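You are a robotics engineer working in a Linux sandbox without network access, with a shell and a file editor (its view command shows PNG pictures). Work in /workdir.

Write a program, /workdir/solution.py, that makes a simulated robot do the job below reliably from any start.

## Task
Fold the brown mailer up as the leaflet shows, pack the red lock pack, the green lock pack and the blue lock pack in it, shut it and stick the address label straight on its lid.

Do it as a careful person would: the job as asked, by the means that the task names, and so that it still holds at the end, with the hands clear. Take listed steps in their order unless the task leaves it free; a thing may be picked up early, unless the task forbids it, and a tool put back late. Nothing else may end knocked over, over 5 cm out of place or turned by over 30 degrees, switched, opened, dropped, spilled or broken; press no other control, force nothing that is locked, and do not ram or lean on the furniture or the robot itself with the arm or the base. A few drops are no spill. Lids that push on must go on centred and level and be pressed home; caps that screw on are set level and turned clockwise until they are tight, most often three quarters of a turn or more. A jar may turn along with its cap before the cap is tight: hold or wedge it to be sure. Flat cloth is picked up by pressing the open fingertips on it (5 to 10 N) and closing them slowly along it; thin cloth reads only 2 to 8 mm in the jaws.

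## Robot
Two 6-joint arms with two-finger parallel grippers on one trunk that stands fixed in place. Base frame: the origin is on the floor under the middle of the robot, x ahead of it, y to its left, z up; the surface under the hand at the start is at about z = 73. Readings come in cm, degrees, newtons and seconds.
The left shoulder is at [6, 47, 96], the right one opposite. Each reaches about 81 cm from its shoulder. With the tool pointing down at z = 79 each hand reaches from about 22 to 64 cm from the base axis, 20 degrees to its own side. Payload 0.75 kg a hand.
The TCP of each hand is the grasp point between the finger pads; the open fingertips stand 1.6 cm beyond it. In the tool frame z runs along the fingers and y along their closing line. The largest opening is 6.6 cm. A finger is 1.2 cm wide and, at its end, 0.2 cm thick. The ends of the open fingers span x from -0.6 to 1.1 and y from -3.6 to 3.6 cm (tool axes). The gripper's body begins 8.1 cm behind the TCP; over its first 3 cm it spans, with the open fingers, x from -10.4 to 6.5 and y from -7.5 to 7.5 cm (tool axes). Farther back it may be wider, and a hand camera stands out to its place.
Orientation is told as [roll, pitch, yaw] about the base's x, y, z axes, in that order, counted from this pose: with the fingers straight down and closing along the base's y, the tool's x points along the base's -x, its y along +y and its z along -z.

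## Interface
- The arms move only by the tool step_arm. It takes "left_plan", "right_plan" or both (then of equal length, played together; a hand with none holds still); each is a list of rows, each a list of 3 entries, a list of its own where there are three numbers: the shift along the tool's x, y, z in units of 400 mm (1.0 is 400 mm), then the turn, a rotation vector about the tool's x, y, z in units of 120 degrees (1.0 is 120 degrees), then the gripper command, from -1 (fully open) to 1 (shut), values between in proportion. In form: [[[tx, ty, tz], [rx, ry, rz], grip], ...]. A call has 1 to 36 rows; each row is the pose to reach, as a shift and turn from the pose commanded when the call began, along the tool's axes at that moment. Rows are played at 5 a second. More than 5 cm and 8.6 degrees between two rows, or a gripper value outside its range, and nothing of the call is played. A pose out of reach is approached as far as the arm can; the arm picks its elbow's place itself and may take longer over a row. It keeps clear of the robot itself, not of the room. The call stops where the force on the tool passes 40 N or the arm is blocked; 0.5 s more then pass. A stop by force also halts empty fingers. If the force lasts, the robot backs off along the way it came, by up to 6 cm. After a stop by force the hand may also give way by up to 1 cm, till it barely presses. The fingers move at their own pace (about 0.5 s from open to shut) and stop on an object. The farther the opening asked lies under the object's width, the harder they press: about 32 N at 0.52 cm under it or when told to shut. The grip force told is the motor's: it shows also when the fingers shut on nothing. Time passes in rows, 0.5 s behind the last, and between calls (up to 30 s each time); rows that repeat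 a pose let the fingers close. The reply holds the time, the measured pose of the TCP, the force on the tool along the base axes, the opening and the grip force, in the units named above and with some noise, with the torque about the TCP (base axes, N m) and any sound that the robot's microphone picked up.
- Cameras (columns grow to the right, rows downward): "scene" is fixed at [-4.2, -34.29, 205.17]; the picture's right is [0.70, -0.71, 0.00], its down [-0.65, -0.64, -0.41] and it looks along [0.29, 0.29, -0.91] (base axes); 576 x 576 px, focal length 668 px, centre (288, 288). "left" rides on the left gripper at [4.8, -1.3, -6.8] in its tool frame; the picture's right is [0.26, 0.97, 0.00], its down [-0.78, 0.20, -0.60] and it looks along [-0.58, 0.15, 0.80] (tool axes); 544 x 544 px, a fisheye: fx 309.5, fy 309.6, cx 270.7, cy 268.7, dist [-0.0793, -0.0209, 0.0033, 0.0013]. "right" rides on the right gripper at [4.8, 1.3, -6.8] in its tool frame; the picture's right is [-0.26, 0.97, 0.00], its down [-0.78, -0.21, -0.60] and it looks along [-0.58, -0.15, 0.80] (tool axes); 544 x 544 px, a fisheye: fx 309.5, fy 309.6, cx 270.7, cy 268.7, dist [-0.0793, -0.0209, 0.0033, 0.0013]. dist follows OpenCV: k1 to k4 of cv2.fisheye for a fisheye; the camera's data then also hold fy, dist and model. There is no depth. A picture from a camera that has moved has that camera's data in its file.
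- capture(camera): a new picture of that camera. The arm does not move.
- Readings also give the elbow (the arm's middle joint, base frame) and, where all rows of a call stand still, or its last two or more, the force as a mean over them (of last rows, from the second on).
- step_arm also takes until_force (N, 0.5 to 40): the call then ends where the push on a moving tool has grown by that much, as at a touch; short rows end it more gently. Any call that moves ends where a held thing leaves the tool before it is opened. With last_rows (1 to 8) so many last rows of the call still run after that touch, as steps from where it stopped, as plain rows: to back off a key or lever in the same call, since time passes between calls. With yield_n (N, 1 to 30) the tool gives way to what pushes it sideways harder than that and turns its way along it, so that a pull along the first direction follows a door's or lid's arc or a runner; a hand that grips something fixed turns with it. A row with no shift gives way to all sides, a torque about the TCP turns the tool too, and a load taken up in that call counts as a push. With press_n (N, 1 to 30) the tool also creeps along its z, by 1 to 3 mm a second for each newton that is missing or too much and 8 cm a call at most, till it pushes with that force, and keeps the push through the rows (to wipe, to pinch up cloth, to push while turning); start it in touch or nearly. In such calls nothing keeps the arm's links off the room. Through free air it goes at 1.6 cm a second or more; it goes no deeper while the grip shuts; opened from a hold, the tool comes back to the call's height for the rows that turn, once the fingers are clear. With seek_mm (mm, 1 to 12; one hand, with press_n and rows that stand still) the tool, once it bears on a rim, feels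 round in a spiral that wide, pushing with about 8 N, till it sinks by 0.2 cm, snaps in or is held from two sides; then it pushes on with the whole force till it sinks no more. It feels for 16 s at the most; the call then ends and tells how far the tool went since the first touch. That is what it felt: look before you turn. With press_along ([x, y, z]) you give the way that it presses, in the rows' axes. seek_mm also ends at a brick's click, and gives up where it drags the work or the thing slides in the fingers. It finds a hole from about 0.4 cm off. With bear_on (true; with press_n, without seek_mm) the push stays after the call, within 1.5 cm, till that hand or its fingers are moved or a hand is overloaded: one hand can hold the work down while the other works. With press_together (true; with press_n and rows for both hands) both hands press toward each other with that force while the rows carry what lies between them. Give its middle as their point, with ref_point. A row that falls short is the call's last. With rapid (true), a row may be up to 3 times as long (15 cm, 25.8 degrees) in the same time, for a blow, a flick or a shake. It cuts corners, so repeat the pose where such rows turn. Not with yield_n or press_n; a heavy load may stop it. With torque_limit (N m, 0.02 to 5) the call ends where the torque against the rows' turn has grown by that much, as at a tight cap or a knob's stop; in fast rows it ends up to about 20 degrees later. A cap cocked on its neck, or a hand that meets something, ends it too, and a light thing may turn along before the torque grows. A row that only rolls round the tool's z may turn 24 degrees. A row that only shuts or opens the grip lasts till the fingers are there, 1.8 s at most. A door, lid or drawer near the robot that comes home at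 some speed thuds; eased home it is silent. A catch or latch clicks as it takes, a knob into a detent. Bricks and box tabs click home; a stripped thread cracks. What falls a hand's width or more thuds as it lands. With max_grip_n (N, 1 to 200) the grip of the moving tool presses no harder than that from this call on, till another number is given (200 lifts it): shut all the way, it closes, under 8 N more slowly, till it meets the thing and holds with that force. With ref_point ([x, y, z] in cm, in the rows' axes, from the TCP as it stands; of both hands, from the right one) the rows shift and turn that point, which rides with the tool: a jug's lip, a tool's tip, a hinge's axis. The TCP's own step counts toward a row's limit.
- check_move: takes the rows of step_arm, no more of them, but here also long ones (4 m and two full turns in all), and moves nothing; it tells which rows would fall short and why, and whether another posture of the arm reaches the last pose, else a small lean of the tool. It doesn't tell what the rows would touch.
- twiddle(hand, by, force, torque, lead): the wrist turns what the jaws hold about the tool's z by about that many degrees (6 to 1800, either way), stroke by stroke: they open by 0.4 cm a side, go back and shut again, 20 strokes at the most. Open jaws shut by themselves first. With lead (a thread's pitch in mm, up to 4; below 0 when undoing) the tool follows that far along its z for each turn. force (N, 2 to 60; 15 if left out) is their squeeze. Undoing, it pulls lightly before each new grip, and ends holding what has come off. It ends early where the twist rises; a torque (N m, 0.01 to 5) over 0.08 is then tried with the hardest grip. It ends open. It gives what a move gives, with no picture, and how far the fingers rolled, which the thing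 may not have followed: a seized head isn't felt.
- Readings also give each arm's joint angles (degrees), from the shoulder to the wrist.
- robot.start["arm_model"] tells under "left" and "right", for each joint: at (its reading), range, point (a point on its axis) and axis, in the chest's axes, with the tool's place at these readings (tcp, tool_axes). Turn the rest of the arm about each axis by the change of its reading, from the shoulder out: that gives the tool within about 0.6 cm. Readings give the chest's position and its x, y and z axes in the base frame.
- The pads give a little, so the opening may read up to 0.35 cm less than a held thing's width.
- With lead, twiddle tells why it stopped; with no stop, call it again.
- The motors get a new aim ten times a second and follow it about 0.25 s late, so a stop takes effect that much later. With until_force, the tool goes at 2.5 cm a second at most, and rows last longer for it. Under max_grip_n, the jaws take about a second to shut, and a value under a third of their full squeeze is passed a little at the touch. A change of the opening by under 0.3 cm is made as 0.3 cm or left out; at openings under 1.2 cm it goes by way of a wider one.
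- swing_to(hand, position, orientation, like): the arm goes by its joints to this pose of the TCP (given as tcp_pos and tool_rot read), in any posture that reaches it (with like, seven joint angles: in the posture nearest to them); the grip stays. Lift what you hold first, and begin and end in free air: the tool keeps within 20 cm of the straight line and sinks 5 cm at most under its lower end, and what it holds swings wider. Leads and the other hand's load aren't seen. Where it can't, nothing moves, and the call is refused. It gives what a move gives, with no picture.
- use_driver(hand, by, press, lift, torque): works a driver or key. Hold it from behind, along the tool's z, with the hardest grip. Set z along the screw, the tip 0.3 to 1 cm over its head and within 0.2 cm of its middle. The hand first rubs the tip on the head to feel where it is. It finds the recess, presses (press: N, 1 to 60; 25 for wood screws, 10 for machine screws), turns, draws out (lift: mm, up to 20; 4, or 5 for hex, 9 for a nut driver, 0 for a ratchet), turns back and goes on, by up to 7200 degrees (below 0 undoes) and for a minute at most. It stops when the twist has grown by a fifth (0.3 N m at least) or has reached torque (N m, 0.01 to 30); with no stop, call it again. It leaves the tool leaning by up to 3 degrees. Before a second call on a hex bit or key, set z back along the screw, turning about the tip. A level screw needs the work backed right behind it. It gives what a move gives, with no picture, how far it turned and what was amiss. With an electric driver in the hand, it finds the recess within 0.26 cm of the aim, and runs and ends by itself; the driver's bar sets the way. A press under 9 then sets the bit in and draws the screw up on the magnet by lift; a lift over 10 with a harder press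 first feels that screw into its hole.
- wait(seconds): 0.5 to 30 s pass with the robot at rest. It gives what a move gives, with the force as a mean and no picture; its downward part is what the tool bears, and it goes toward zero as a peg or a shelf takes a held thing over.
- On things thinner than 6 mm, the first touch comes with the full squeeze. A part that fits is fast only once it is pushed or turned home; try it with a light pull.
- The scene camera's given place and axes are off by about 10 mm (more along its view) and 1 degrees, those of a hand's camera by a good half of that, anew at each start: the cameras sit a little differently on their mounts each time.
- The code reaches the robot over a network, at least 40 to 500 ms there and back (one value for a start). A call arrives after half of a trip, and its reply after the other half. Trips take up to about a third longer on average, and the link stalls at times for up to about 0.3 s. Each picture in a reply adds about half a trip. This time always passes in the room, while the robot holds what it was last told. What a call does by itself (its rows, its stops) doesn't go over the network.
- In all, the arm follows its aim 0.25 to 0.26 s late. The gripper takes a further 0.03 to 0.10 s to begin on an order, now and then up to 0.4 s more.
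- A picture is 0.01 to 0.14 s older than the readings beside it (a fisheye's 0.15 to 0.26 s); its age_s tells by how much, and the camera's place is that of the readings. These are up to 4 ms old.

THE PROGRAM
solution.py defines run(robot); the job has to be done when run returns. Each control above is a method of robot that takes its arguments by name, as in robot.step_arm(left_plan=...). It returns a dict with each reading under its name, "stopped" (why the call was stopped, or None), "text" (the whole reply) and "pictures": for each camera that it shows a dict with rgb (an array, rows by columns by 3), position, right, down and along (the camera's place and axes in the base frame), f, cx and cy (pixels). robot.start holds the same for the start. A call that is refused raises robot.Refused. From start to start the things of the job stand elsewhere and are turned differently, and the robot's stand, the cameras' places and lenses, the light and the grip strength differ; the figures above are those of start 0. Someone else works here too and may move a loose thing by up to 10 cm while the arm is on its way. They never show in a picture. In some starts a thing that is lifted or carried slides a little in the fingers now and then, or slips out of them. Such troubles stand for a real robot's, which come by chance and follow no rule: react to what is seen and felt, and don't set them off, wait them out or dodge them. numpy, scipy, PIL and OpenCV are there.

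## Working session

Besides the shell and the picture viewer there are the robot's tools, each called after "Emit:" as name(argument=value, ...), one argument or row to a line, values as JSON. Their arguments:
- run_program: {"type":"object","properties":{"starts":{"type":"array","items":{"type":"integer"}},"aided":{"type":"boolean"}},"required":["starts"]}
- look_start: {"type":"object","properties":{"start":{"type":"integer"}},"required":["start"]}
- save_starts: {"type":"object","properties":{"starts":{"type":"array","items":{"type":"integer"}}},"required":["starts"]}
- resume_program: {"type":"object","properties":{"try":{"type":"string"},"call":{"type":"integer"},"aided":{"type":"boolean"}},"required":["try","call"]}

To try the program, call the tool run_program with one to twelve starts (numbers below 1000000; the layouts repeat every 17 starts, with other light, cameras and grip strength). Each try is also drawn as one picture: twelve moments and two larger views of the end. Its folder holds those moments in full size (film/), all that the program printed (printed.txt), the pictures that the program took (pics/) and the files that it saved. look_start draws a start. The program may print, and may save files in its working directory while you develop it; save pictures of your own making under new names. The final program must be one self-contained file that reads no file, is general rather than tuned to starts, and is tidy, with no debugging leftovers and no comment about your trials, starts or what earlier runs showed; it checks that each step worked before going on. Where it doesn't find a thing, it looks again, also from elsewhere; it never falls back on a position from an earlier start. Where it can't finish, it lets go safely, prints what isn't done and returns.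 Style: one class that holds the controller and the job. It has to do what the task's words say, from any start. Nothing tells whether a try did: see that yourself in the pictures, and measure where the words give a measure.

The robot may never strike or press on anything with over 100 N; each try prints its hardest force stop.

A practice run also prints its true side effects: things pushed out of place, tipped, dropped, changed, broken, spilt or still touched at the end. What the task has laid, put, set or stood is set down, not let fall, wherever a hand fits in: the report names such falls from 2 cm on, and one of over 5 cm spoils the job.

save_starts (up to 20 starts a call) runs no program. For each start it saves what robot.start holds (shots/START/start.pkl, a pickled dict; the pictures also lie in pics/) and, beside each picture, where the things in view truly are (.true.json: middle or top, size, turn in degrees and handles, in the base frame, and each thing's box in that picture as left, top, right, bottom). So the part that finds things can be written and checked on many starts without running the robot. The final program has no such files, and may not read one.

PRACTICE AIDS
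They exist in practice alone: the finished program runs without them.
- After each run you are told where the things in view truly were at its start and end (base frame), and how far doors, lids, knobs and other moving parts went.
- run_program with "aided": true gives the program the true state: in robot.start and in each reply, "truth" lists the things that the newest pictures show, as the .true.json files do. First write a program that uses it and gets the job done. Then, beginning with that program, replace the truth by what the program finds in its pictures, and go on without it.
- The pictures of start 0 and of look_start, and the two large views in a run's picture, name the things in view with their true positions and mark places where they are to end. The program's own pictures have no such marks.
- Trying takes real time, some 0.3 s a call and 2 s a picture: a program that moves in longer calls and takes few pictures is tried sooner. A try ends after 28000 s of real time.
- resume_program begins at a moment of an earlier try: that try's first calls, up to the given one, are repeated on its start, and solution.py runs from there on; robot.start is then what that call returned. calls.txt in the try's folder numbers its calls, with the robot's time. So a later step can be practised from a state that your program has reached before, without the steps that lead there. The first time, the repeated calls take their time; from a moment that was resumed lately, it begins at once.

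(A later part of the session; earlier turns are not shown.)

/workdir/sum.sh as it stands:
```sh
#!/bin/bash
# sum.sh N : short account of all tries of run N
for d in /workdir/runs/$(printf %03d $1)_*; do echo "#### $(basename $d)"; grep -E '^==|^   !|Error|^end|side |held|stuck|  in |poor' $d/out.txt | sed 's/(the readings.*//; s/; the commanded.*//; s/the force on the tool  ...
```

```bash
cd /workdir && diff -r tmp/src_097 src | head -300; cat lib/dev.py exp/common.py
```

```text
diff -r tmp/src_097/30_hands.py src/30_hands.py
85,86c85,90
<     def drag(self, goal, spot):
<         """Slide the flat blank to a place under one fingertip of each hand."""
---
>     def drag(self, goal):
>         """Slide the blank to a place under one fingertip of each hand: on the back ears while they lie flat, else on the sides.
> 
>         There the fingertips trail the wrists, as they would dig in when pushed ahead upright.
>         """
>         spot, angles = ((9, 12), [0, 0, 0]) if self.fold['back'] < 15 else ((-3.5, 20.3), [12, 18, 0])
88c92
<         self.move(**{hand: [self.tip(hand, [*spot, z], [0, 0, 0]) for z in (6, 1.2)] for hand in SIDE})
---
>         self.move(**{hand: [self.tip(hand, [*spot, z], angles) for z in (6, 1.2)] for hand in SIDE})
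90c94
<             poses = [self.tip(hand, [*spot, CARD], [0, 0, 0], place=between(start, goal, share))[0]
---
>             poses = [self.tip(hand, [*spot, CARD + 0.3 * sin(angles[1])], angles, place=between(start, goal, share))[0]
93c97
<             ways[hand] = [(pose, 0.0, force) for pose, force in zip(poses, [0 * UP, -12 * UP] + [5 * along - 12 * UP] * 4)]
---
>             ways[hand] = [(pose, 0.0, force) for pose, force in zip(poses, [0 * UP, -12 * UP] + [6 * along - 12 * UP] * 4)]
98c102
<     def bring(self, x, spot, within=0.7):
---
>     def bring(self, x, within=0.7):
104c108
<             self.drag(goal, spot)
---
>             self.drag(goal)
diff -r tmp/src_097/40_packs.py src/40_packs.py
5c5
<         return self.tip('left', [0, 0, 0.7 + height], [0, pitch, yaw], width, place=pack)
---
>         return self.tip('left', [0, 0, 0.85 + height], [0, pitch, yaw], width, place=pack)
70,71c70,74
<     def set_down(self, colour, grasp, goal, way=(), width=OPEN):
<         """Carry the held pack by way of some places, lower it on its goal and let go; whether it was held till then."""
---
>     def set_down(self, colour, grasp, goal, way, width=OPEN):
>         """Carry the held pack by way of some places, lower it on its goal and let go; whether it was held till then.
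> 
>         At the last of the places, above the goal, a picture tells how far the pack has slid in the fingers.
>         """
75,79c78,86
<         way = [self.pack_grasp(place, *grasp, 0, 3.5) for place in way] + [self.pack_grasp(goal, *grasp, 2.6, 3.5)]
<         for _ in range(2):
<             if self.go(left=way) or not held():
<                 break
<             way = way[-1:]
---
>         poses = [self.pack_grasp(place, *grasp, 0, 3.5) for place in way]
>         if not self.go(left=poses, rest=1) and held():
>             self.go(left=poses[-1], rest=1)
>         sight = held() and self.see_pack(self.picture('left'), colour, way[-1][2, 3] - TABLE)
>         slid = (sight[0] - way[-1])[:3, 3] * [1, 1, 0] if sight else np.zeros(3)
>         say('   slid',colour,bool(sight),slid)
>         place = frame(None, -slid * (0.8 < np.linalg.norm(slid) < 4)) @ goal
>         if held():
>             self.go(left=self.pack_grasp(place, *grasp, 2.6, 3.5))
82c89
<             self.move(left=self.pack_grasp(goal, *grasp, -0.1, 3.5), pace=1.0, touching=True)
---
>             self.move(left=self.pack_grasp(place, *grasp, -0.1, 3.5), pace=1.0, touching=True)
101,104c108,111
<         """The gap between a pack at this place and the zones, and that between its grasp and the other packs."""
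<         rim = carry(place, [[x, y, 0] for x in np.linspace(-3.6, 3.6, 5) for y in (-2.4, 0, 2.4)])
<         wide = np.r_[rim, carry(place, [[x, y, 0] for x in (-1.2, 1.2) for y in (-4.0, 4.0)])]
<         others = [carry(pack, corners(PACK + [0, 0.8, 0])) for name, pack in self.packs.items() if name != colour]
---
>         """The gap between a pack at this place and the zones, and the room that it and its grasp have to spare beside the other packs."""
>         rim = carry(place, [[x, y, 0] for x in np.linspace(-3.6, 3.6, 7) for y in np.linspace(-2.4, 2.4, 5)])
>         fingers = carry(place, [[x, y, 0] for x in (-1.2, 1.2) for y in (-4.0, 4.0)])
>         others = [carry(pack, corners(PACK)) for name, pack in self.packs.items() if name != colour]
106c113
<                 min(outside(other, wide).min() for other in others))
---
>                 min(min(outside(other, rim).min() - 1.5, outside(other, fingers).min() - 0.4) for other in others))
108,110c115,117
<     def parking_spots(self, colour, zones):
<         """Places for a pack outside the zones: from the table's far left corner on, or else on another pack."""
<         places = (on_table(x, y, 0) for x in np.arange(55.8, 24, -2.0) for y in np.arange(self.leftmost, 0, -0.5))
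---
>     def parking_spots(self, colour, zones, ahead=np.arange(55.8, 24, -2.0)):
>         """Places for a pack outside the zones: this far ahead, from the table's left edge on, or else on another pack."""
>         places = (on_table(x, y, 0) for x in ahead for y in np.arange(self.leftmost, 0, -0.5))
122a130
>         """Carry a pack, well above the others, to one of these places."""
125c133,136
<         if not self.set_down(colour, *self.pick(colour, spots)):
---
>         grasp, goal = self.pick(colour, spots)
>         height = max(pack[2, 3] for pack in self.packs.values()) + PACK[2] + 3.5
>         way = [frame(None, (height - place[2, 3]) * UP) @ place for place in (self.packs[colour], goal)]
>         if not self.set_down(colour, grasp, goal, way):
170c181
<                 self.put_aside(cover, self.parking_spots(cover, [carry(box, corners([37, 40, 0]))]))
---
>                 self.put_aside(cover, self.parking_spots(cover, [carry(box, corners([90, 33, 0]))], (30, 48, 39)))
176c187
<             way = [beside(past, 5), beside(0, 5), beside(0, 8.5), frame(None, (8.5 - point[2]) * UP) @ goal]
---
>             way = [beside(past, 7), beside(0, 7), beside(0, 8.5), frame(None, (8.5 - point[2]) * UP) @ goal]
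diff -r tmp/src_097/50_fold.py src/50_fold.py
8c8
<     def catch_edge(self, hand, place, edge, length, pitch=0, spin=0, gap=0.6):
---
>     def catch_edge(self, hand, place, edge, length, squeeze, pitch=0, spin=0, gap=0.6):
23c23,24
<         self.play([{hand: (self.sent[hand], length - 1.8)}], max_grip_n=7)
---
>         self.play([{hand: (self.sent[hand], length - 1.8)}], max_grip_n=squeeze)
>         say('   catch',squeeze,self.now[hand+'_width'],self.now[hand+'_grasp_force'],round(roll,1))
26c27
<     def roll_up(self, hand, place, edge, length, most, pitch=0, spin=0, gap=0.6):
---
>     def roll_up(self, hand, place, edge, length, most, **grasp):
28c29
<         caught = self.catch_edge(hand, place, edge, length, pitch, spin, gap)
---
>         caught = self.catch_edge(hand, place, edge, length, **grasp)
51,53c52,55
<     def open_flap(self, hand, name, least, yaw, *catch, **grasp):
<         """Roll a flap up by its edge till it stays open far enough for a finger."""
<         for _ in range(7):
---
>     def open_flap(self, hand, name, least, yaw, *catch, squeeze=7, **grasp):
>         """Roll a flap up by its edge till it stays open far enough for a finger; after a slip the grip is changed."""
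>         slips = 0
>         for _ in range(10):
56,57c58,60
<             peak = self.fold[name] + self.roll_up(hand, self.box @ frame(turn([0, 0, yaw])), *catch, **grasp)
<             self.fold[name] = max(self.fold[name], 0.5 * (peak - 13))
---
>             angle = self.roll_up(hand, self.box @ frame(turn([0, 0, yaw])), *catch, squeeze=squeeze + (0, 1, -1, 2)[slips % 4], **grasp)
>             slips += not angle
>             self.fold[name] = max(self.fold[name], 0.5 * (self.fold[name] + angle - 13))
82,90c85,89
<     def bear_down(self, hand, pose):
<         """Press a wall over till the shut hand is at this pose, and give the crease time to set."""
<         for force in (8, 12, 16, 20, 24):
<             self.move(**{hand: (pose, 0.0, -force * UP)}, pace=0.4, touching=True, rest=3)
<             say('   bear',force,round(self.tool(hand)[2, 3] - pose[2, 3],2),self.now[hand+'_contact_force'])
<             if self.tool(hand)[2, 3] < pose[2, 3] + 0.15:
<                 break
<         self.now = self.robot.wait(seconds=14)
<         self.peek(hand)
---
>     def bear_down(self, wall, press=0.0):
>         """The left hand's waypoint that holds the back wall at this angle and pushes along the pinched lid."""
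>         slope = np.interp(wall, [92, 128, 150, 165], [92, 72, 87, 94])
>         along = self.box[:3, :3] @ [cos(slope), 0, sin(slope)]
>         return self.lid_pinch(wall, slope - wall, 0.3)[0], 0.0, -press * along
98c97,100
<         """Overbend the back wall by pressing the upright lid down on it, which leaves the lid leaning back."""
---
>         """Overbend the back wall by pressing the lid down on it, edge on, and give the crease time to set."""
>         def reached():
>             return min(range(100, 180), key=lambda wall: apart(self.bear_down(wall)[0], self.tool('left'))[0])
> 
103,106c105,115
<         way = [self.lid_pinch(wall, 98 - wall, 0.3)[0] for wall in np.linspace(98, peak, 8)]
<         self.move(left=[(pose, 0.0, np.zeros(3)) for pose in way[:-1]], pace=0.4, touching=True)
<         self.bear_down('left', way[-1])
<         self.move(left=[(pose, 0.0, np.zeros(3)) for pose in way[:-4:-1]], pace=1.5, touching=True)
---
>         self.move(left=[self.bear_down(wall, (wall - 98) / 4) for wall in range(98, 140, 8)], pace=0.4, touching=True)
>         press = 10
>         for force in np.linspace(27, 36, 12):
>             done = self.move(left=self.bear_down(min(reached() + 7, peak + 3), press), pace=0.4, touching=True, rest=2)
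>             say('   bear',round(press,1),reached(),self.now['left_contact_force'])
>             if reached() >= peak:
>                 break
>             press = min(24, press + np.clip(force - np.linalg.norm(self.now['left_contact_force']), -3, 4) if done else press - 3)
>         self.now = self.robot.wait(seconds=14)
>         self.peek('left')
>         self.move(left=[(self.lid_pinch(wall, 95 - wall, 0.3)[0], 0.0, np.zeros(3)) for wall in (154, 145)], pace=1.0, touching=True)
108c117
<         self.fold.update({'back': 0.6 * peak, 'lid': -27, 'left back ear': -30, 'right back ear': -30})
---
>         self.fold.update({'back': 94, 'lid': -27, 'left back ear': -35, 'right back ear': -35})
diff -r tmp/src_097/80_job.py src/80_job.py
21c21
<             self.bring(27.7, (9, 12))
---
>             self.bring(27.7)
26c26
<             self.bring(27.7, (9, 12))
---
>             self.bring(27.7)
41,42c41,42
<             self.bring(37.5, (1, 18.5))
<             self.open_flap('right', 'front', 11, -90, (3.2, 12.2), 6.3, 40, pitch=12, gap=0.4)
---
>             self.bring(37.5)
>             self.open_flap('right', 'front', 11, -90, (3.2, 12.2), 6.3, 40, squeeze=8, pitch=12, gap=0.4)
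53,54c53,54
<         for peak, least in ((163, 84), (167, 82), (169, 78)):
<             self.bring(29.5, (1, 18.5), 1.5)
---
>         for peak, least in ((166, 87), (169, 86), (172, 84), (172, 80)):
>             self.bring(30, 1.2)
68c68
<         self.bring(37.5, (1, 18.5), 1.5)
---
>         self.bring(37.5, 1.5)
"""Practice harness: logging, truth, resuming."""
import pickle, glob, copy, builtins, time, traceback, numpy as np
from scipy.spatial.transform import Rotation
np.set_printoptions(precision=2,suppress=True,linewidth=200)
def say(*a):
    with open('out.txt','a') as f: builtins.print(*a,file=f)
SKIP=('at','watch','wanted','truth','trace','robot','now','panel_map','rim_panel','rim_point','rim_along','rings','log','marks')
SHORT={'front wall':'front','back wall':'back','tuck flap':'tuck','lid wing':'wing','outer wall':'outer','wall top':'top','inner wall':'inner'}
def short(n):
    n=n.replace('brown mailer ','')
    for k,v in SHORT.items(): n=n.replace(k,v)
    return n
class Proxy:
    def __init__(s,r): s.r=r; s.start=r.start; s.Refused=r.Refused; s.calls=0; s.last=None; s.job=None
    def __getattr__(s,k):
        f=getattr(s.r,k)
        def g(**kw):
            if time.time()>s.until: raise TimeoutError('real time is up')
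            o=f(**kw); s.calls+=1; s.last=o
            if 'clock' in o: s.reading=o
            for t in o.get('truth') or []: s.job.truth[short(t['name'])]=t
            if k!='capture':
                extra=[l[:170] for l in o['text'].split('\n') if l.strip() and not l.startswith(('clock','left_','right_','chest','left joints','right joints','stops so'))]
                if extra and k!='check_move': say(f'   !{s.calls} [{o.get("clock")}]',*extra)
            return o
        return g
def harness(Job,G):
    class Dev(Job):
        def __init__(s,robot):
            p=Proxy(robot); p.job=s; s.truth={}; s.log=[]; s.trace=[]; s.marks=[]; s.stage=None; s.verbose=False; s.wanted=[]; s.watch=None
            if robot.start.get('clock',0)>0:
                s.robot=p; s.now=robot.start; s.prepare_blank(); key=s.key(); best=None
                for f in sorted(glob.glob('/workdir/runs/*/marks.pkl')):
                    for k,calls,st in pickle.load(open(f,'rb')):
                        d=np.abs(k-key).max()
                        if best is None or d<=best[0]+1e-9: best=(d,calls,st,f)
                s.swing=np.eye(4); s.clicks=0; s.force={h:np.zeros(3) for h in G['SIDE']}; s.bend={h:np.zeros(6) for h in G['SIDE']}; s.__dict__.update(best[2]); p.calls=best[1]; say('resumed',round(best[0],2),best[3][14:-10],s.stage)
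            else: super().__init__(p)
            for t in robot.start.get('truth') or []: s.truth[short(t['name'])]=t
        def play(s,rows,*a,**kw):
            if s.verbose:
                cmd={}
                for h in rows[0]:
                    q=s.joints(h); cmd[h]=[]
                    for r in rows: q=s.solve(h,r[h][0],q); cmd[h].append(q)
            ok=super().play(rows,*a,**kw)
            s.check(rows)
            if s.watch: s.watch()
            if s.verbose: s.trace.append(dict(ok=ok,cmd=cmd,q={h:s.joints(h) for h in cmd},aim=dict(s.aim),sag=dict(s.sag),slack=dict(s.slack),F={h:s.now[h+'_contact_force']+s.now[h+'_torque'] for h in cmd}))
            return ok
        def lead(s,hand,pose,force):
            c=super().lead(hand,pose,force); s.wanted.append((hand,pose,G['apart'](s.aimed(hand),pose))); return c
        def check(s,rows):
            worst={}; n=len(rows[0])
            for i,(h,p,(d,a)) in enumerate(s.wanted):
                if h not in rows[0]: continue
                w=rows[min(i//n,len(rows)-1)][h][1]; B=s.hand_blocks(w); P=G['carry'](p,np.concatenate(B)); body=P[np.concatenate(B)[:,2]<0]
                for k,v in (('reach',d+a/5-0.15),('table',73.5-body[:,2].min()),('platform',np.minimum(19.5-P[:,0],85.2-P[:,2]).max()),('leaflet',np.minimum(P[:,0]-60.5-0.3*(P[:,2]-73),20-P[:,1]).max())):
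                    if v>0: worst[h[0]+' '+k]=round(float(max(v,worst.get(h[0]+' '+k,0))),1)
            if worst: say(f'   ?{s.robot.calls}',worst)
            s.wanted=[]
        def key(s): return np.r_[s.now['clock'],s.now['left_tcp_pos'],s.now['right_tcp_pos'],s.now['left_tool_rot'],s.now['right_tool_rot']]
        def mark(s,name):
            if 'clock' not in (s.robot.last or {'clock':0}): s.now=s.robot.wait(seconds=0.5)
            s.stage=name; say(f'== {name} @{s.robot.calls} t={s.now["clock"]} {time.strftime("%H:%M")}')
            s.marks.append((s.key(),s.robot.calls,copy.deepcopy({k:v for k,v in s.__dict__.items() if k not in SKIP})))
            pickle.dump(s.marks,open('marks.pkl','wb'))
        def picture(s,hand,tag=''):
            o=s.robot.capture(camera=hand); shot=o['pictures'][hand]
            s.log.append(dict(known={k:v['now'] for k,v in s.truth.items() if 'now' in v},cam=hand,tag=tag or s.stage,pic=shot,truth=o.get('truth'),now={k:v for k,v in s.now.items() if k not in('pictures','truth','arm_model','text')},
                state=copy.deepcopy({k:v for k,v in s.__dict__.items() if k not in SKIP})))
            return s.develop(hand,shot) if hand!='scene' else None
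        def peek(s,*cams,tag=''):
            fresh={}
            for c in cams:
                s.picture(c,tag); fresh.update({short(t['name']):t for t in s.log[-1]['truth'] or []})
            b=s.truth.get('brown mailer') or dict(centre=[],yaw=-90,tilt='')
            say(f'  pic{len(s.log)-1} {tag}:',', '.join(f"{k.replace('right ','R').replace('left ','L')} {t['now']:.0f}" for k,t in fresh.items() if 'now' in t and (abs(t['now'])>0.5)),'| box',*b['centre'],b['yaw']+90,'tilt',b['tilt'])
        def look(s,loose=None,views=None):
            n=len(s.log)-len(views or []); super().look(loose,views); b=s.truth.get('brown mailer'); T={}
            for x in s.log[n:]: T.update({short(t['name']):t.get('now') for t in x['truth'] or []})
            err=np.r_[s.box[:2,3]-b['centre'][:2],G['heading'](s.box)-b['yaw']-90].round(1) if b and 'brown mailer' in T else ''
            say(f'  look{len(s.log)-1}',s.box[:2,3].round(1),round(G['heading'](s.box),1),'err',err,*[f"{k.replace('right ','R').replace('left ','L')} {s.fold[k]:.0f}/{T.get(k) if T.get(k) is None else round(T[k])}" for k in loose or {}])
        def true_box(s):
            b=s.truth['brown mailer']; s.box=G['on_table'](*b['centre'][:2],b['yaw']+90)
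        def where(s,h,finger=0,tag=''):
            d=s.tool(h)[:3,3]-s.aimed(h)[:3,3]
            say(f'  {tag} {h[0]} tip',s.tip_at(h,finger).round(2),'miss',d.round(2),'F',np.round(s.now[h+'_contact_force']),'w',s.now[h+'_width'])
        def finish(s):
            pickle.dump(s.log,open('log.pkl','wb')); pickle.dump(s.trace,open('trace.pkl','wb')); say(f'end @{s.robot.calls} t={s.now["clock"]}')
    return Dev
def launch(Job,G,robot,script):
    j=harness(Job,G)(robot); j.robot.until=G['UNTIL']
    try: script(j)
    except Exception: say(traceback.format_exc()[-1500:])
    finally: j.finish()
def offline(Job,e):
    """A job object in the state of a logged picture."""
    j=Job.__new__(Job); j.prepare_blank(); j.__dict__.update(copy.deepcopy(e['state'])); j.now=e['now']; return j
def true_line(j):
    l=j.truth['address label']; lab=on_table(*l['centre'][:2],l['yaw']+90)
    return max(-9,carry(lab,corners([12,12,7])+[3.9,0,0])[:,1].max()+24)
def lab(j):
    j.peek('right','left'); l=j.truth['address label']; b=j.truth.get('lid') or {}
    say('   label',l['centre'],l['yaw'],l['tilt'],l['foot_top_z'],j.now['right_width'],'lid',b.get('centre'),b.get('now'))
```

```bash
cd /workdir && ./sum.sh 98 | cut -c1-170 | head -230
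```

```text
#### 098_start34
survey@20 clear_table@79 raise_lid@104 t=194.7 13:47
   !106 [201.7] stopped in row 10 (left hand):  at 40 N 
   !112 [215.0] stopped in row 11 (right hand):  at 40 N 
   !118 [228.3] stopped in row 10 (left hand):  at 40 N 
   !124 [241.5] stopped in row 9 (right hand):  at 40 N 
   !130 [254.8] stopped in row 9 (right hand):  at 40 N 
FailedError the mailer could not be brought into place
end @142 t=265.5
#### 098_start35
survey@20 clear_table@73 raise_lid@97 fold_front@134 t=315.4 13:51
   !155 [371.0] stopped in row 4 (left hand):  at 40 N 
   !157 [375.1] stopped in row 8 (left hand):  at 40 N 
   !159 [379.1] stopped in row 7 (left hand):  at 40 N 
fold_back@172 open_sides@202 fold_left_ears@221 t=542.3 13:57
   !237 [584.3] stopped in row 2 (right hand):  at 40 N 
   side left clicks 0 [0.64 0.71 0.63]
   side left clicks 0 [0.67 0.74 0.72]
   side left clicks 0 [0.63 0.71 0.74]
   side left clicks 0 [0.6  0.66 0.67]
FailedError the left side could not be rolled in
end @327 t=772.6
#### 098_start37
survey@20 clear_table@74 raise_lid@112 fold_front@153 t=333.4 13:51
   !174 [380.9] stopped in row 5 (left hand):  at 40 N 
   !176 [384.4] stopped in row 7 (left hand):  at 40 N 
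   !182 [393.5] stopped (left hand):  at 40 N 
fold_back@191 t=409.7 13:54
   poor look 0.4680365296803653
   poor look 0.4680365296803653
   poor look 0.4683257918552036
FailedError the mailer was lost from sight
end @221 t=454.8
#### 098_start40
survey@22 clear_table@88 raise_lid@114 t=188.2 13:47
   !116 [195.3] stopped in row 11 (right hand):  at 42 N 
   !122 [206.9] stopped in row 5 (right hand):  at 41 N 
   !128 [218.2] stopped in row 5 (right hand):  at 40 N 
   !134 [229.9] stopped in row 9 (right hand):  at 44 N 
   !140 [241.9] stopped in row 9 (right hand):  at 42 N 
FailedError the mailer could not be brought into place
end @152 t=250.7
#### 098_start41
survey@22 t=33.9 13:42
FailedError there is no room to put the blue pack aside
end @30 t=42.2
#### 098_start43
survey@20 clear_table@87 raise_lid@112 fold_front@153 t=346.6 13:51
   !176 [401.3] stopped in row 4 (left hand):  at 40 N 
fold_back@188 t=437.1 13:54
   !190 [444.0] stopped in row 10 (right hand):  at 40 N 
open_sides@237 fold_left_ears@256 t=596.5 13:58
   !275 [641.5] heard: click, click
   side left clicks 2 [0.88 0.63 0.61]
fold_left_side@283 fold_right_ears@303 t=698.1 14:02
   !318 [731.3] heard: click, click
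   side right clicks 2 [0.92 0.79 0.56]
fold_right_side@328 t=747.6 14:03
  in (([ 0.77, -2.35,  0.3 ]), (0.5951303440352346))
  in (([4.26, 2.02, 0.3 ]), (177.12033132479615))
FailedError the green pack was not found
end @416 t=883.0
#### 098_start44
survey@20 clear_table@66 raise_lid@103 fold_front@181 t=404.4 13:53
   !208 [468.1] stopped in row 4 (left hand):  at 40 N 
   !210 [471.5] stopped in row 7 (left hand):  at 40 N 
   !212 [474.8] stopped in row 6 (left hand):  at 40 N 
fold_back@226 t=511.3 13:57
   !228 [518.0] stopped in row 10 (left hand):  at 40 N 
   !234 [530.2] stopped in row 10 (left hand):  at 40 N 
   poor look 0.5359628770301624
   poor look 0.5359628770301624
   poor look 0.5400943396226415
FailedError the mailer was lost from sight
end @250 t=541.9
#### 098_start45
survey@20 clear_table@63 raise_lid@90 t=193.0 13:47
   !92 [201.2] stopped in row 14 (right hand):  at 40 N 
   !98 [215.7] stopped in row 9 (right hand):  at 40 N 
   !104 [229.9] stopped in row 9 (right hand):  at 41 N 
   !110 [244.3] stopped in row 10 (right hand):  at 40 N 
   !116 [258.6] stopped in row 9 (right hand):  at 40 N 
FailedError the mailer could not be brought into place
end @128 t=271.5
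#### 098_start47
survey@20 clear_table@81 raise_lid@105 fold_front@146 t=303.3 13:51
   !168 [352.9] stopped in row 4 (left hand):  at 40 N 
fold_back@181 t=388.3 13:53
   !183 [395.3] stopped in row 11 (right hand):  at 40 N 
   !212 [452.6] stopped in row 7 (left hand): the held thing left the tool
open_sides@242 fold_left_ears@261 t=559.0 13:58
   side left clicks 0 [0.65 0.7  0.75]
   side left clicks 0 [0.62 0.69 0.76]
   side left clicks 0 [0.62 0.69 0.79]
   side left clicks 0 [0.64 0.65 0.76]
FailedError the left side could not be rolled in
end @353 t=763.7
#### 098_start49
survey@20 clear_table@87 raise_lid@111 fold_front@152 t=336.3 13:51
   !174 [389.6] stopped in row 4 (left hand):  at 40 N 
   !176 [393.8] stopped in row 8 (left hand):  at 40 N 
fold_back@190 open_sides@230 fold_left_ears@249 t=574.0 13:58
   !278 [635.1] heard: click, click
   side left clicks 2 [0.86 0.58 0.54]
fold_left_side@288 fold_right_ears@307 t=695.4 14:02
   !321 [727.4] heard: click, click
   side right clicks 2 [0.9  0.81 0.64]
fold_right_side@331 t=744.3 14:04
  in (([ 1.27, -2.74,  0.3 ]), (0.4728395591997723))
  in (([0.73, 3.34, 0.3 ]), (-0.428144177608721))
  in (([0.8 , 0.29, 2.3 ]), (179.71774017767402))
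pack@387 crease_lid@422 t=917.1 14:09
   poor look 0.2698412698412698
   !485 [1028.7] right hand out of reach, row 14 (row 14: the arm would meet the robot's body; short by 3.3 cm and 1.0 degrees)
   !487 [1031.0] right hand out of reach, row 1 (row 1: the arm would meet the robot's body; short by 0.5 cm and 0.0 degrees)
   !489 [1032.1] right hand out of reach, row 1 (row 1: the arm would meet the robot's body; short by 0.9 cm and 1.0 degrees)
   !491 [1033.5] right hand out of reach, row 1 (row 1: the arm would meet the robot's body; short by 0.8 cm and 1.0 degrees)
   !493 [1035.1] right hand out of reach, row 1 (row 1: the arm would meet the robot's body; short by 0.3 cm and 1.0 degrees)
   !495 [1036.5] right hand out of reach, row 2 (row 2: the arm would meet the robot's body; short by 0.4 cm and 1.0 degrees)
   !497 [1038.0] left hand out of reach, row 2 (row 2: the arm can't take that pose from this posture; short by 0.5 cm and 3.0 degrees)
   poor look 0.19730941704035873
FailedError the lid does not stay shut
end @542 t=1095.2
#### 098_start53
survey@20 clear_table@69 raise_lid@95 fold_front@146 t=340.1 13:51
   !166 [391.1] stopped in row 5 (left hand):  at 46 N 
   !168 [394.9] stopped in row 7 (left hand):  at 40 N 
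   !170 [398.8] stopped in row 6 (left hand):  at 40 N 
fold_back@184 t=439.0 13:54
   !186 [447.3] stopped in row 15 (left hand):  at 40 N 
   poor look 0.5496828752642706
   poor look 0.5496828752642706
   poor look 0.5437100213219617
FailedError the mailer was lost from sight
end @202 t=462.3
#### 098_start56
survey@20 clear_table@71 raise_lid@96 t=173.8 13:47
   !98 [180.9] stopped in row 12 (right hand):  at 40 N 
   !104 [192.1] stopped in row 5 (right hand):  at 44 N 
   !110 [204.0] stopped in row 9 (right hand):  at 43 N 
   !116 [215.6] stopped in row 5 (right hand):  at 47 N 
   !122 [226.9] stopped in row 5 (right hand):  at 46 N 
FailedError the mailer could not be brought into place
end @134 t=236.0
```

```bash
cd /workdir && ./sum.sh 97 | cut -c1-130 | head -150; cat runs/098_start43/out.txt | sed -n 1,140p | cut -c1-200
```

```text
#### 097_start34
survey@20 t=29.6 12:58
   !84 [146.9] stopped in row 3 (left hand):  at 40 N 
FailedError the green pack was not found
end @107 t=176.8
#### 097_start35
survey@20 clear_table@69 raise_lid@96 fold_front@143 t=351.4 13:06
   !160 [399.3] stopped in row 5 (left hand):  at 40 N 
   !162 [403.0] stopped in row 7 (left hand):  at 40 N 
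   !164 [406.5] stopped in row 6 (left hand):  at 40 N 
   !166 [410.0] stopped in row 7 (left hand):  at 40 N 
   !168 [413.7] stopped in row 7 (left hand):  at 40 N 
   !191 [483.4] stopped in row 4 (left hand):  at 40 N 
   !193 [487.3] stopped in row 7 (left hand):  at 40 N 
   !195 [491.1] stopped in row 7 (left hand):  at 40 N 
   !197 [494.4] stopped in row 6 (left hand):  at 41 N 
   !199 [497.9] stopped in row 7 (left hand):  at 41 N 
fold_back@210 t=531.9 13:11
   !212 [539.1] stopped in row 11 (right hand):  at 40 N 
open_sides@270 fold_left_ears@289 t=730.3 13:16
   !302 [768.0] stopped in row 8 (left hand):  at 47 N 
   side left clicks 0 [0.32 0.7  0.62]
   !323 [814.2] stopped in row 8 (left hand):  at 44 N 
   side left clicks 0 [0.4  0.69 0.75]
   side left clicks 0 [0.45 0.7  0.75]
   side left clicks 0 [0.45 0.71 0.73]
FailedError the left side could not be rolled in
end @371 t=918.9
#### 097_start37
survey@20 clear_table@72 raise_lid@111 fold_front@146 t=326.2 13:06
   !162 [367.4] stopped in row 22 (left hand):  at 40 N 
   !164 [371.7] stopped in row 12 (left hand):  at 40 N 
   !166 [374.9] stopped in row 7 (left hand):  at 40 N 
   !168 [377.7] stopped in row 6 (left hand):  at 40 N 
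   !170 [380.5] stopped in row 6 (left hand):  at 40 N 
   !172 [383.3] stopped in row 7 (left hand):  at 40 N 
   !194 [445.2] stopped in row 4 (left hand):  at 40 N 
   !196 [448.4] stopped in row 7 (left hand):  at 40 N 
   !198 [451.6] stopped in row 6 (left hand):  at 40 N 
   !200 [454.4] stopped in row 6 (left hand):  at 40 N 
   !202 [457.4] stopped in row 6 (left hand):  at 40 N 
fold_back@213 open_sides@253 fold_left_ears@272 t=619.9 13:14
   !287 [656.9] stopped in row 8 (left hand): the held thing left the tool
   side left clicks 0 [0.48 0.7  0.61]
   !323 [719.1] stopped in row 6 (left hand):  at 52 N 
   side left clicks 0 [0.47 0.76 0.75]
   !340 [755.4] stopped in row 6 (left hand):  at 52 N 
   side left clicks 0 [0.48 0.74 0.72]
   !357 [791.2] stopped in row 6 (left hand):  at 52 N 
   side left clicks 0 [0.45 0.73 0.72]
FailedError the left side could not be rolled in
end @373 t=810.3
#### 097_start40
survey@22 clear_table@68 raise_lid@93 t=173.6 13:03
   !95 [180.2] stopped in row 10 (right hand):  at 40 N 
fold_front@138 t=291.4 13:05
   !156 [336.0] stopped in row 4 (left hand):  at 40 N 
   !158 [338.9] stopped in row 5 (left hand):  at 40 N 
   !160 [341.9] stopped in row 6 (left hand):  at 40 N 
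   !162 [344.7] stopped in row 5 (left hand):  at 40 N 
   !164 [347.8] stopped in row 6 (left hand):  at 40 N 
   !186 [409.1] stopped in row 3 (left hand):  at 42 N 
   !188 [412.3] stopped in row 7 (left hand):  at 41 N 
   !190 [415.5] stopped in row 7 (left hand):  at 40 N 
   !192 [418.4] stopped in row 6 (left hand):  at 40 N 
   !194 [421.2] stopped in row 6 (left hand):  at 43 N 
   !216 [478.3] stopped in row 3 (left hand):  at 40 N 
   !218 [481.6] stopped in row 7 (left hand):  at 43 N 
   !220 [484.8] stopped in row 7 (left hand):  at 40 N 
   !222 [487.6] stopped in row 6 (left hand):  at 41 N 
   !224 [490.7] stopped in row 6 (left hand):  at 40 N 
   !228 [507.6] stopped in row 4 (left hand):  at 40 N 
fold_back@236 open_sides@269 fold_left_ears@288 t=637.0 13:15
   side left clicks 0 [0.37 0.73 0.62]
   side left clicks 0 [0.42 0.74 0.75]
   side left clicks 0 [0.44 0.75 0.76]
   !354 [781.9] stopped in row 6 (left hand):  at 49 N 
   side left clicks 0 [0.45 0.72 0.72]
FailedError the left side could not be rolled in
end @370 t=800.5
#### 097_start41
survey@22 clear_table@83 raise_lid@108 fold_front@145 t=350.4 13:06
   !162 [398.2] stopped in row 22 (left hand):  at 40 N 
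   !164 [402.3] stopped in row 9 (left hand):  at 40 N 
   !166 [406.3] stopped in row 9 (left hand):  at 40 N 
   !168 [410.4] stopped in row 10 (left hand):  at 40 N 
   !170 [413.8] stopped in row 6 (left hand):  at 40 N 
   !172 [417.1] stopped in row 6 (left hand):  at 40 N 
   !195 [485.3] stopped in row 4 (left hand):  at 41 N 
   !197 [488.8] stopped in row 6 (left hand):  at 40 N 
   !199 [492.4] stopped in row 7 (left hand):  at 40 N 
   !201 [495.8] stopped in row 6 (left hand):  at 40 N 
   !203 [499.2] stopped in row 6 (left hand):  at 40 N 
fold_back@214 open_sides@243 fold_left_ears@262 t=656.3 13:14
   !288 [717.3] stopped in row 7 (left hand):  at 40 N 
   side left clicks 0 [0.52 0.74 0.59]
   side left clicks 0 [0.54 0.75 0.78]
   !360 [867.5] stopped in row 6 (left hand):  at 40 N 
   side left clicks 0 [0.52 0.76 0.8 ]
   side left clicks 0 [0.5  0.74 0.78]
FailedError the left side could not be rolled in
end @410 t=959.6
#### 097_start42
survey@20 clear_table@59 t=117.5 13:01
   !66 [138.0] stopped in row 2 (left hand):  at 40 N 
raise_lid@83 fold_front@165 t=451.1 13:08
   !184 [503.8] stopped in row 5 (left hand):  at 40 N 
fold_back@199 open_sides@230 fold_left_ears@249 t=675.4 13:14
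   !267 [724.3] heard: click, click
   side left clicks 2 [0.88 0.69 0.66]
fold_left_side@275 fold_right_ears@293 t=786.0 13:17
   !308 [823.6] heard: click, click
   side right clicks 2 [0.88 0.79 0.56]
fold_right_side@318 t=842.7 13:19
  in (([ 0.88, -2.37,  0.3 ]), (0.06435320267462559))
  in (([0.89, 2.98, 0.3 ]), (178.98714529951607))
  in (([0.7 , 0.47, 2.3 ]), (-0.08536264865241142))
pack@371 crease_lid@407 shut@442 t=1104.6 13:27
   held (([0.25, 0.03, 0.3 ]), ([-0.05, -1.19, -0.03]))
   stuck [ 0.25 -2.42  6.87] -0.9619959184707234
stick_label@493 t=1207.4 13:30
end @496 t=1207.4
#### 097_start43
survey@20 clear_table@82 raise_lid@106 fold_front@141 t=325.8 13:06
   !158 [370.9] stopped in row 4 (left hand):  at 40 N 
   !160 [374.4] stopped in row 7 (left hand):  at 40 N 
   !162 [377.8] stopped in row 6 (left hand):  at 40 N 
   !164 [380.8] stopped in row 6 (left hand):  at 40 N 
   !166 [384.1] stopped in row 7 (left hand):  at 40 N 
   !188 [444.4] stopped in row 4 (left hand):  at 42 N 
   !190 [447.9] stopped in row 7 (left hand):  at 40 N 
   !192 [451.3] stopped in row 7 (left hand):  at 40 N 
   !194 [454.6] stopped in row 7 (left hand):  at 40 N 
   !196 [457.8] stopped in row 6 (left hand):  at 40 N 
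fold_back@207 open_sides@258 t=609.4 13:13
   !263 [624.8] left hand out of reach, row 18 (row 18: the arm would meet the robot's body; short by 1.9 cm and 0.0 degrees)
fold_left_ears@278 t=656.6 13:14
   side left clicks 0 [0.41 0.78 0.64]
   !308 [730.0] stopped in row 6 (left hand):  at 52 N 
   side left clicks 0 [0.45 0.77 0.83]
   !327 [769.3] stopped in row 5 (left hand):  at 53 N 
   side left clicks 0 [0.44 0.79 0.84]
   side left clicks 0 [0.45 0.79 0.83]
FailedError the left side could not be rolled in
end @359 t=828.1
#### 097_start44
survey@20 clear_table@62 raise_lid@97 fold_front@178 fold_back@209 t=504.1 13:11
   !232 [558.2] stopped in row 9 (right hand): the held thing left the tool
   !245 [581.4] stopped in row 9 (right hand): the held thing left the tool
open_sides@264 fold_left_ears@283 t=664.8 13:15
   calibrated [-1.8  0.3 -0.3  0.1 -0.2  0.4  0.6 -0.1] [2.5 1.2 6.  1.1 1.7 0.9 1.2 0.7 1.2 0.9] {'left': array([-1.65,  0.73, -1.14,  4.95,  2.18,  2.37]), 'right': array([ 0.82,  0.33, -0.55, -2.96
== survey @20 t=28.4 13:43
   ?23 {'l leaflet': 0.3}
   ?24 {'l leaflet': 1.0}
   ?26 {'l leaflet': 0.1}
   ?28 {'l leaflet': 0.8}
   slid blue False [0. 0. 0.]
   slid green False [0. 0. 0.]
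   slid red False [0. 0. 0.]
   edges 408 431
  look19 [29.9  0.4] 22.8 err [-0.3 -0.4  0.8]
   edges 343 366
  look21 [27.7  0.9] 1.7 err [-0.3 -0.4  0.7]
   slid red False [0. 0. 0.]
   edges 342 366
  look25 [27.7  0.9] 1.6 err [-0.3 -0.4  0.6]
== clear_table @87 t=160.5 13:46
   catch 7 5.85 7.2 0.8
   roll 38 True 5.58
   edges 341 357
  look27 [27.9  0.7] 0.3 err [-0.3 -0.4  0.3] Lwing 15/17 back 0/None
   clamp right [0.38 0.39] 0.1 [np.float64(0.36), np.float64(0.4)] [-7.3, -6.6, 25.3] [0.05, -0.49, -0.14]
  pic28 : Rinner 2, Lwing 23, Rtop 2, Router 2, lid 7, Rback ear -2, Rfront ear 2 | box 27.8 1.1 74.7 1.0 tilt 6
   edges 507 537
  look30 [27.6  0.8] 1.6 err [-0.2 -0.4  0.6] back 36/None Lwing 17/19 lid 1/None
== raise_lid @112 t=223.9 13:48
   edges 471 643
  look32 [36.6  1.4] 1.9 err [-0.1 -0.3 -0.1]
   edges 475 652
  look34 [37.4  0.8] 1.4 err [-0.1 -0.4  0.4]
   catch 8 5.98 9.7 1.7
   roll 40 True 5.95
   edges 567 644
  look36 [38.   1.2] 0.6 err [-0.2 -0.4  0.6] front 18/None back 30/None
   r tip [-10.     3.15   3.69] miss [-1.2   0.12 -0.62] F [ 2.  7. -6.] w 3.33
  pic37 : front 47, back 31, Rfront ear 1, lid -1, Lwing 18 | box 38.2 1.6 73.1 1.0 tilt 0
   front 146 9.1 [-11.7, -11.8, 9.6]
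   front 155 2.7 [-12.6, -14.9, 16.4]
   front 158 -0.3 [-12.0, -13.4, 15.5]
  pic38 : front 152, back 32, Rfront ear -50, Louter 1, Lfront ear -50 | box 38.3 1.7 73.1 1.0 tilt 0
   edges 694 764
  look40 [38.1  1.3] 1.0 err [-0.2 -0.3  0. ] front 91/None back 30/None Lfront ear -28/-26 Rfront ear -27/-26
== fold_front @153 t=346.6 13:51
   edges 658 727
  look42 [30.6  1.1] 0.6 err [-0.3 -0.4  0.6]
   clamp right [0.4 0.4] 0.0 [np.float64(0.34), np.float64(0.39)] [-8.3, -7.6, 25.7] [0.04, -0.62, -0.29]
   l tip [ 6.01  7.17 12.4 ] miss [ 0.52  0.18 -0.04] F [-5.  6.  4.] w 0.2
  pic43 : Lwing 4, Router 2, lid 6, Rfront ear -26, back 85 | box 30.6 1.7 73.4 1.0 tilt 2
   bear 10 134 [-7.9, 10.9, 11.1]
   bear 14.0 142 [3.3, 1.6, 9.5]
   bear 18.0 148 [1.0, 3.4, 15.7]
   bear 22.0 152 [-3.3, 9.1, 33.4]
   bear 19.0 156 [-2.0, 7.8, 24.9]
   !176 [401.3] stopped in row 4 (left hand): the force on the tool passed its limit at 40 N (the readings are from after the stop); the commanded pose is now the measured one
   bear 23.0 158 [-2.3, 5.3, 7.8]
   bear 20.0 166 [-5.1, 5.3, 29.1]
  pic44 : Lwing 3, Lback ear -79, lid -70, Lfront ear -26 | box 30.7 1.6 73.1 1.0 tilt 0
   edges 681 799
  look46 [30.4  1.3] 1.4 err [-0.3 -0.3  0.4] back 92/None lid -32/-33 Lback ear -45/-45 Rback ear -46/-45 Lwing 10/10 front 90/None
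== fold_back @188 t=437.1 13:54
   !190 [444.0] stopped in row 10 (right hand): the force on the tool passed its limit at 40 N (the readings are from after the stop); the commanded pose is now the measured one
   edges 444 649
  look48 [32.   1.4] 0.9 err [-0.1 -0.4 -0.1]
   edges 455 818
  look50 [36.9  1.4] 1.6 err [-0.2 -0.4  0.6]
   catch 7 5.51 9.1 1.1
   roll 44 False 4.52
   edges 655 814
  look52 [37.   0.8] 1.2 err [-0.3 -0.5  0.2] Linner 0/0 back 83/None
   catch 8 5.81 6.9 1.2
   roll 44 False 4.45
   edges 661 808
  look54 [37.2  0.6] 1.1 err [-0.2 -0.3  0.1] Linner 13/14 back 83/None
   catch 7 5.81 8.4 1.3
   roll 44 True 5.78
   edges 665 791
  look56 [37.4  1.3] 1.2 err [-0.2 -0.3  0.2] Rinner 13/14 back 83/None
== open_sides @237 t=548.9 13:57
   clamp right [0.38 0.38] 0.0 [np.float64(0.35), np.float64(0.39)] [-7.7, -6.3, 23.8] [0.04, -0.57, -0.16]
   ?242 {'l platform': 0.6}
  pic58 : Lfront ear 144, Rtop 1, Rinner 14, Rfront ear -26, front 82, Rback ear -45, Lback ear -45 | box 37.7 1.8 73.1 1.0 tilt 0
  pic60 : Lback ear 146, Rtop 1, Rinner 14, Rfront ear -26, Lfront ear 81, back 86, Rback ear -45 | box 37.7 1.8 73.1 1.0 tilt 0
   edges 712 797
  look62 [37.5  1.4] 1.7 err [-0.2 -0.4  0.7] Lfront ear 77/80 Lback ear 78/81 front 81/None back 84/None lid -40/None Linner 13/14
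== fold_left_ears @256 t=596.5 13:58
   edges 269 329
  look63 [37.4  1.8] 1.6 err [-0.2 -0.2  0.6] lid -40/None Linner 13/None
  [6.9 6.7] l tip [-0.64  7.18  6.66] miss [ 0.16  0.28 -0.07] F [-6.  8.  7.] w 6.56
  pic64 : Linner 31, Ltop 62, Rfront ear -19, front 92, Louter 90, Lfront ear 90, Lback ear 90, Rtop 1, back 82 | box 37.7 2.1 73.1 1.0 tilt 0
  [6.7 6.7] l tip [-0.67  6.9   6.61] miss [ 0.13  0.22 -0.1 ] F [ 3. -3.  4.] w 0.34
  [5.8 6.7] l tip [-0.74  5.96  6.59] miss [ 0.06  0.12 -0.12] F [-5. 10.  3.] w 0.34
  [5.6 6.7] l tip [-0.78  5.7   6.73] miss [0.02 0.08 0.05] F [  7. -12.  -2.] w 6.6
  [5.3 4.8] l tip [-0.77  5.37  4.88] miss [0.02 0.08 0.08] F [-5.  9.  5.] w 4.62
  pic65 : Ltop 76, Linner 43, Louter 89, Lfront ear 90, Lback ear 89, Rfront ear -18, front 91, Rtop 1, back 83 | box 37.7 2.1 73.1 1.0 tilt 0
  [7.3 1.3] l tip [-0.96  6.88  1.52] miss [-0.15 -0.43  0.2 ] F [ 2. -7.  7.] w 2.55
  [9.  1.6] l tip [-0.87  8.98  1.67] miss [-0.07  0.02  0.07] F [  7. -10.  -3.] w 0.85
  pic66 : Linner 110, Louter 90, Lfront ear 90, Ltop 70, Lback ear 90, Rfront ear -20, front 91, Rtop 1, back 86 | box 37.9 2.2 73.1 1.0 tilt 0
   !275 [641.5] heard: click, click
  latch 7 l tip [-1.4   9.13  0.45] miss [-0.59  0.09 -0.45] F [-2.  1. 11.] w 0.92
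  pic67 : Louter 90, Linner 98, Lfront ear 90, Ltop 82, Lback ear 90, Rfront ear -20, front 91, Rtop 1, back 88 | box 37.6 2.3 73.1 2.0 tilt 0
   side left clicks 2 [0.88 0.63 0.61]
   edges 648 720
  look69 [37.7  2. ] 2.4 err [-0.2 -0.4  0.4] lid -40/None Rinner 14/14 Rfront ear -22/-20 Rback ear -44/-45
== fold_left_side @283 t=656.0 14:00
   edges 308 349
  look70 [35.7  8.1] 0.2 err [-0.2 -0.6  0.2] lid -40/-39 Rinner 16/None Rfront ear -20/None Rback ear -45/None
   ?291 {'r platform': 0.6}
   ?292 {'r platform': 0.2}
  pic72 : Lfront ear 90, Louter 90, Linner 98, Rfront ear 154, Ltop 83, Lback ear 90, front 91, Rtop 1, back 88 | box 35.9 8.9 73.3 -1.0 tilt 0
   ?297 {'r reach': 0.3}
  pic74 : Lfront ear 90, Louter 90, Linner 98, Rback ear 139, Ltop 83, Lback ear 90, Rfront ear 85, back 88 | box 36.3 9.1 73.4 1.0 tilt 0
   ?300 {'r reach': 0.6}
   edges 317 359
  look75 [35.8  8.3] 0.3 err [-0.1 -0.5  0.3] Rfront ear 84/85 Rback ear 73/None lid -40/-39 Rinner 15/None
== fold_right_ears @303 t=698.1 14:02
  [6.9 6.7] r tip [0.12 7.19 7.19] miss [ 0.91 -0.29  0.49] F [ -7. -12.   6.] w 6.6
  pic76 : Lfront ear 90, Louter 90, Linner 98, Rinner 35, Ltop 82, Rtop 54, Lback ear 90, Router 90, Rfront ear 90, Rback ear 90 | box 36.4 9.3 73.3 0.0 tilt 1
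  [6.7 6.7] r tip [-0.3   6.75  7.31] miss [ 0.46 -0.1   0.59] F [ 5.  8. -3.] w 0.31
  [5.8 6.7] r tip [-0.35  5.91  7.06] miss [ 0.43 -0.08  0.36] F [ -7. -13.   3.] w 0.34
  [5.6 6.7] r tip [-0.41  5.71  7.02] miss [ 0.35 -0.11  0.32] F [ 8. 16. -2.] w 6.6
  [5.3 4.8] r tip [-0.38  5.22  5.02] miss [0.36 0.04 0.21] F [ -6. -11.   4.] w 4.66
  pic77 : Lfront ear 90, Rtop 86, Louter 90, Linner 99, Rinner 36, Router 90, Ltop 82, Rfront ear 90, Rback ear 90, Lback ear 90 | box 36.0 8.9 73.3 0.0 tilt 1
  [7.3 1.3] r tip [-0.63  6.72  1.94] miss [0.12 0.57 0.61] F [1. 5. 9.] w 2.58
  [9.  1.6] r tip [-0.45  8.79  2.16] miss [0.32 0.15 0.56] F [ 5.  9. -2.] w 0.82
  pic78 : Rinner 109, Router 90, Lfront ear 90, Louter 90, Linner 99, Rfront ear 90, Rtop 71, Ltop 82, Rback ear 90, Lback ear 90 | box 36.0 8.9 73.3 0.0 tilt 1
   !318 [731.3] heard: click, click
  latch 7 r tip [-0.74  9.09  0.75] miss [ 0.05 -0.09 -0.15] F [-1. -1. 11.] w 0.92
  pic79 : Lfront ear 90, Router 90, Rinner 98, Louter 90, Linner 98, Rfront ear 90, Ltop 82, Rback ear 90, Rtop 83, Lback ear 90 | box 35.7 8.5 73.4 -1.0 tilt 1
   side right clicks 2 [0.92 0.79 0.56]
   edges 265 288
  look80 [35.7  8. ] 0.3 err [-0.2 -0.7  0.3] lid -39/-39
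   edges 584 641
  look82 [31.8  1.3] 0.8 err [-0.3 -0.4  0.8] lid -39/None
== fold_right_side @328 t=747.6 14:03
   edges 262 287
  look84 [31.9  1.1] 0.7 err [-0.2 -0.6  0.7]
   slid red False [0. 0. 0.]
  in (array([ 0.77, -2.35,  0.3 ]), np.float64(0.5951303440352346))
   edges 266 291
  look88 [31.9  1.1] 0.7 err [-0.2 -0.6  0.7]
```

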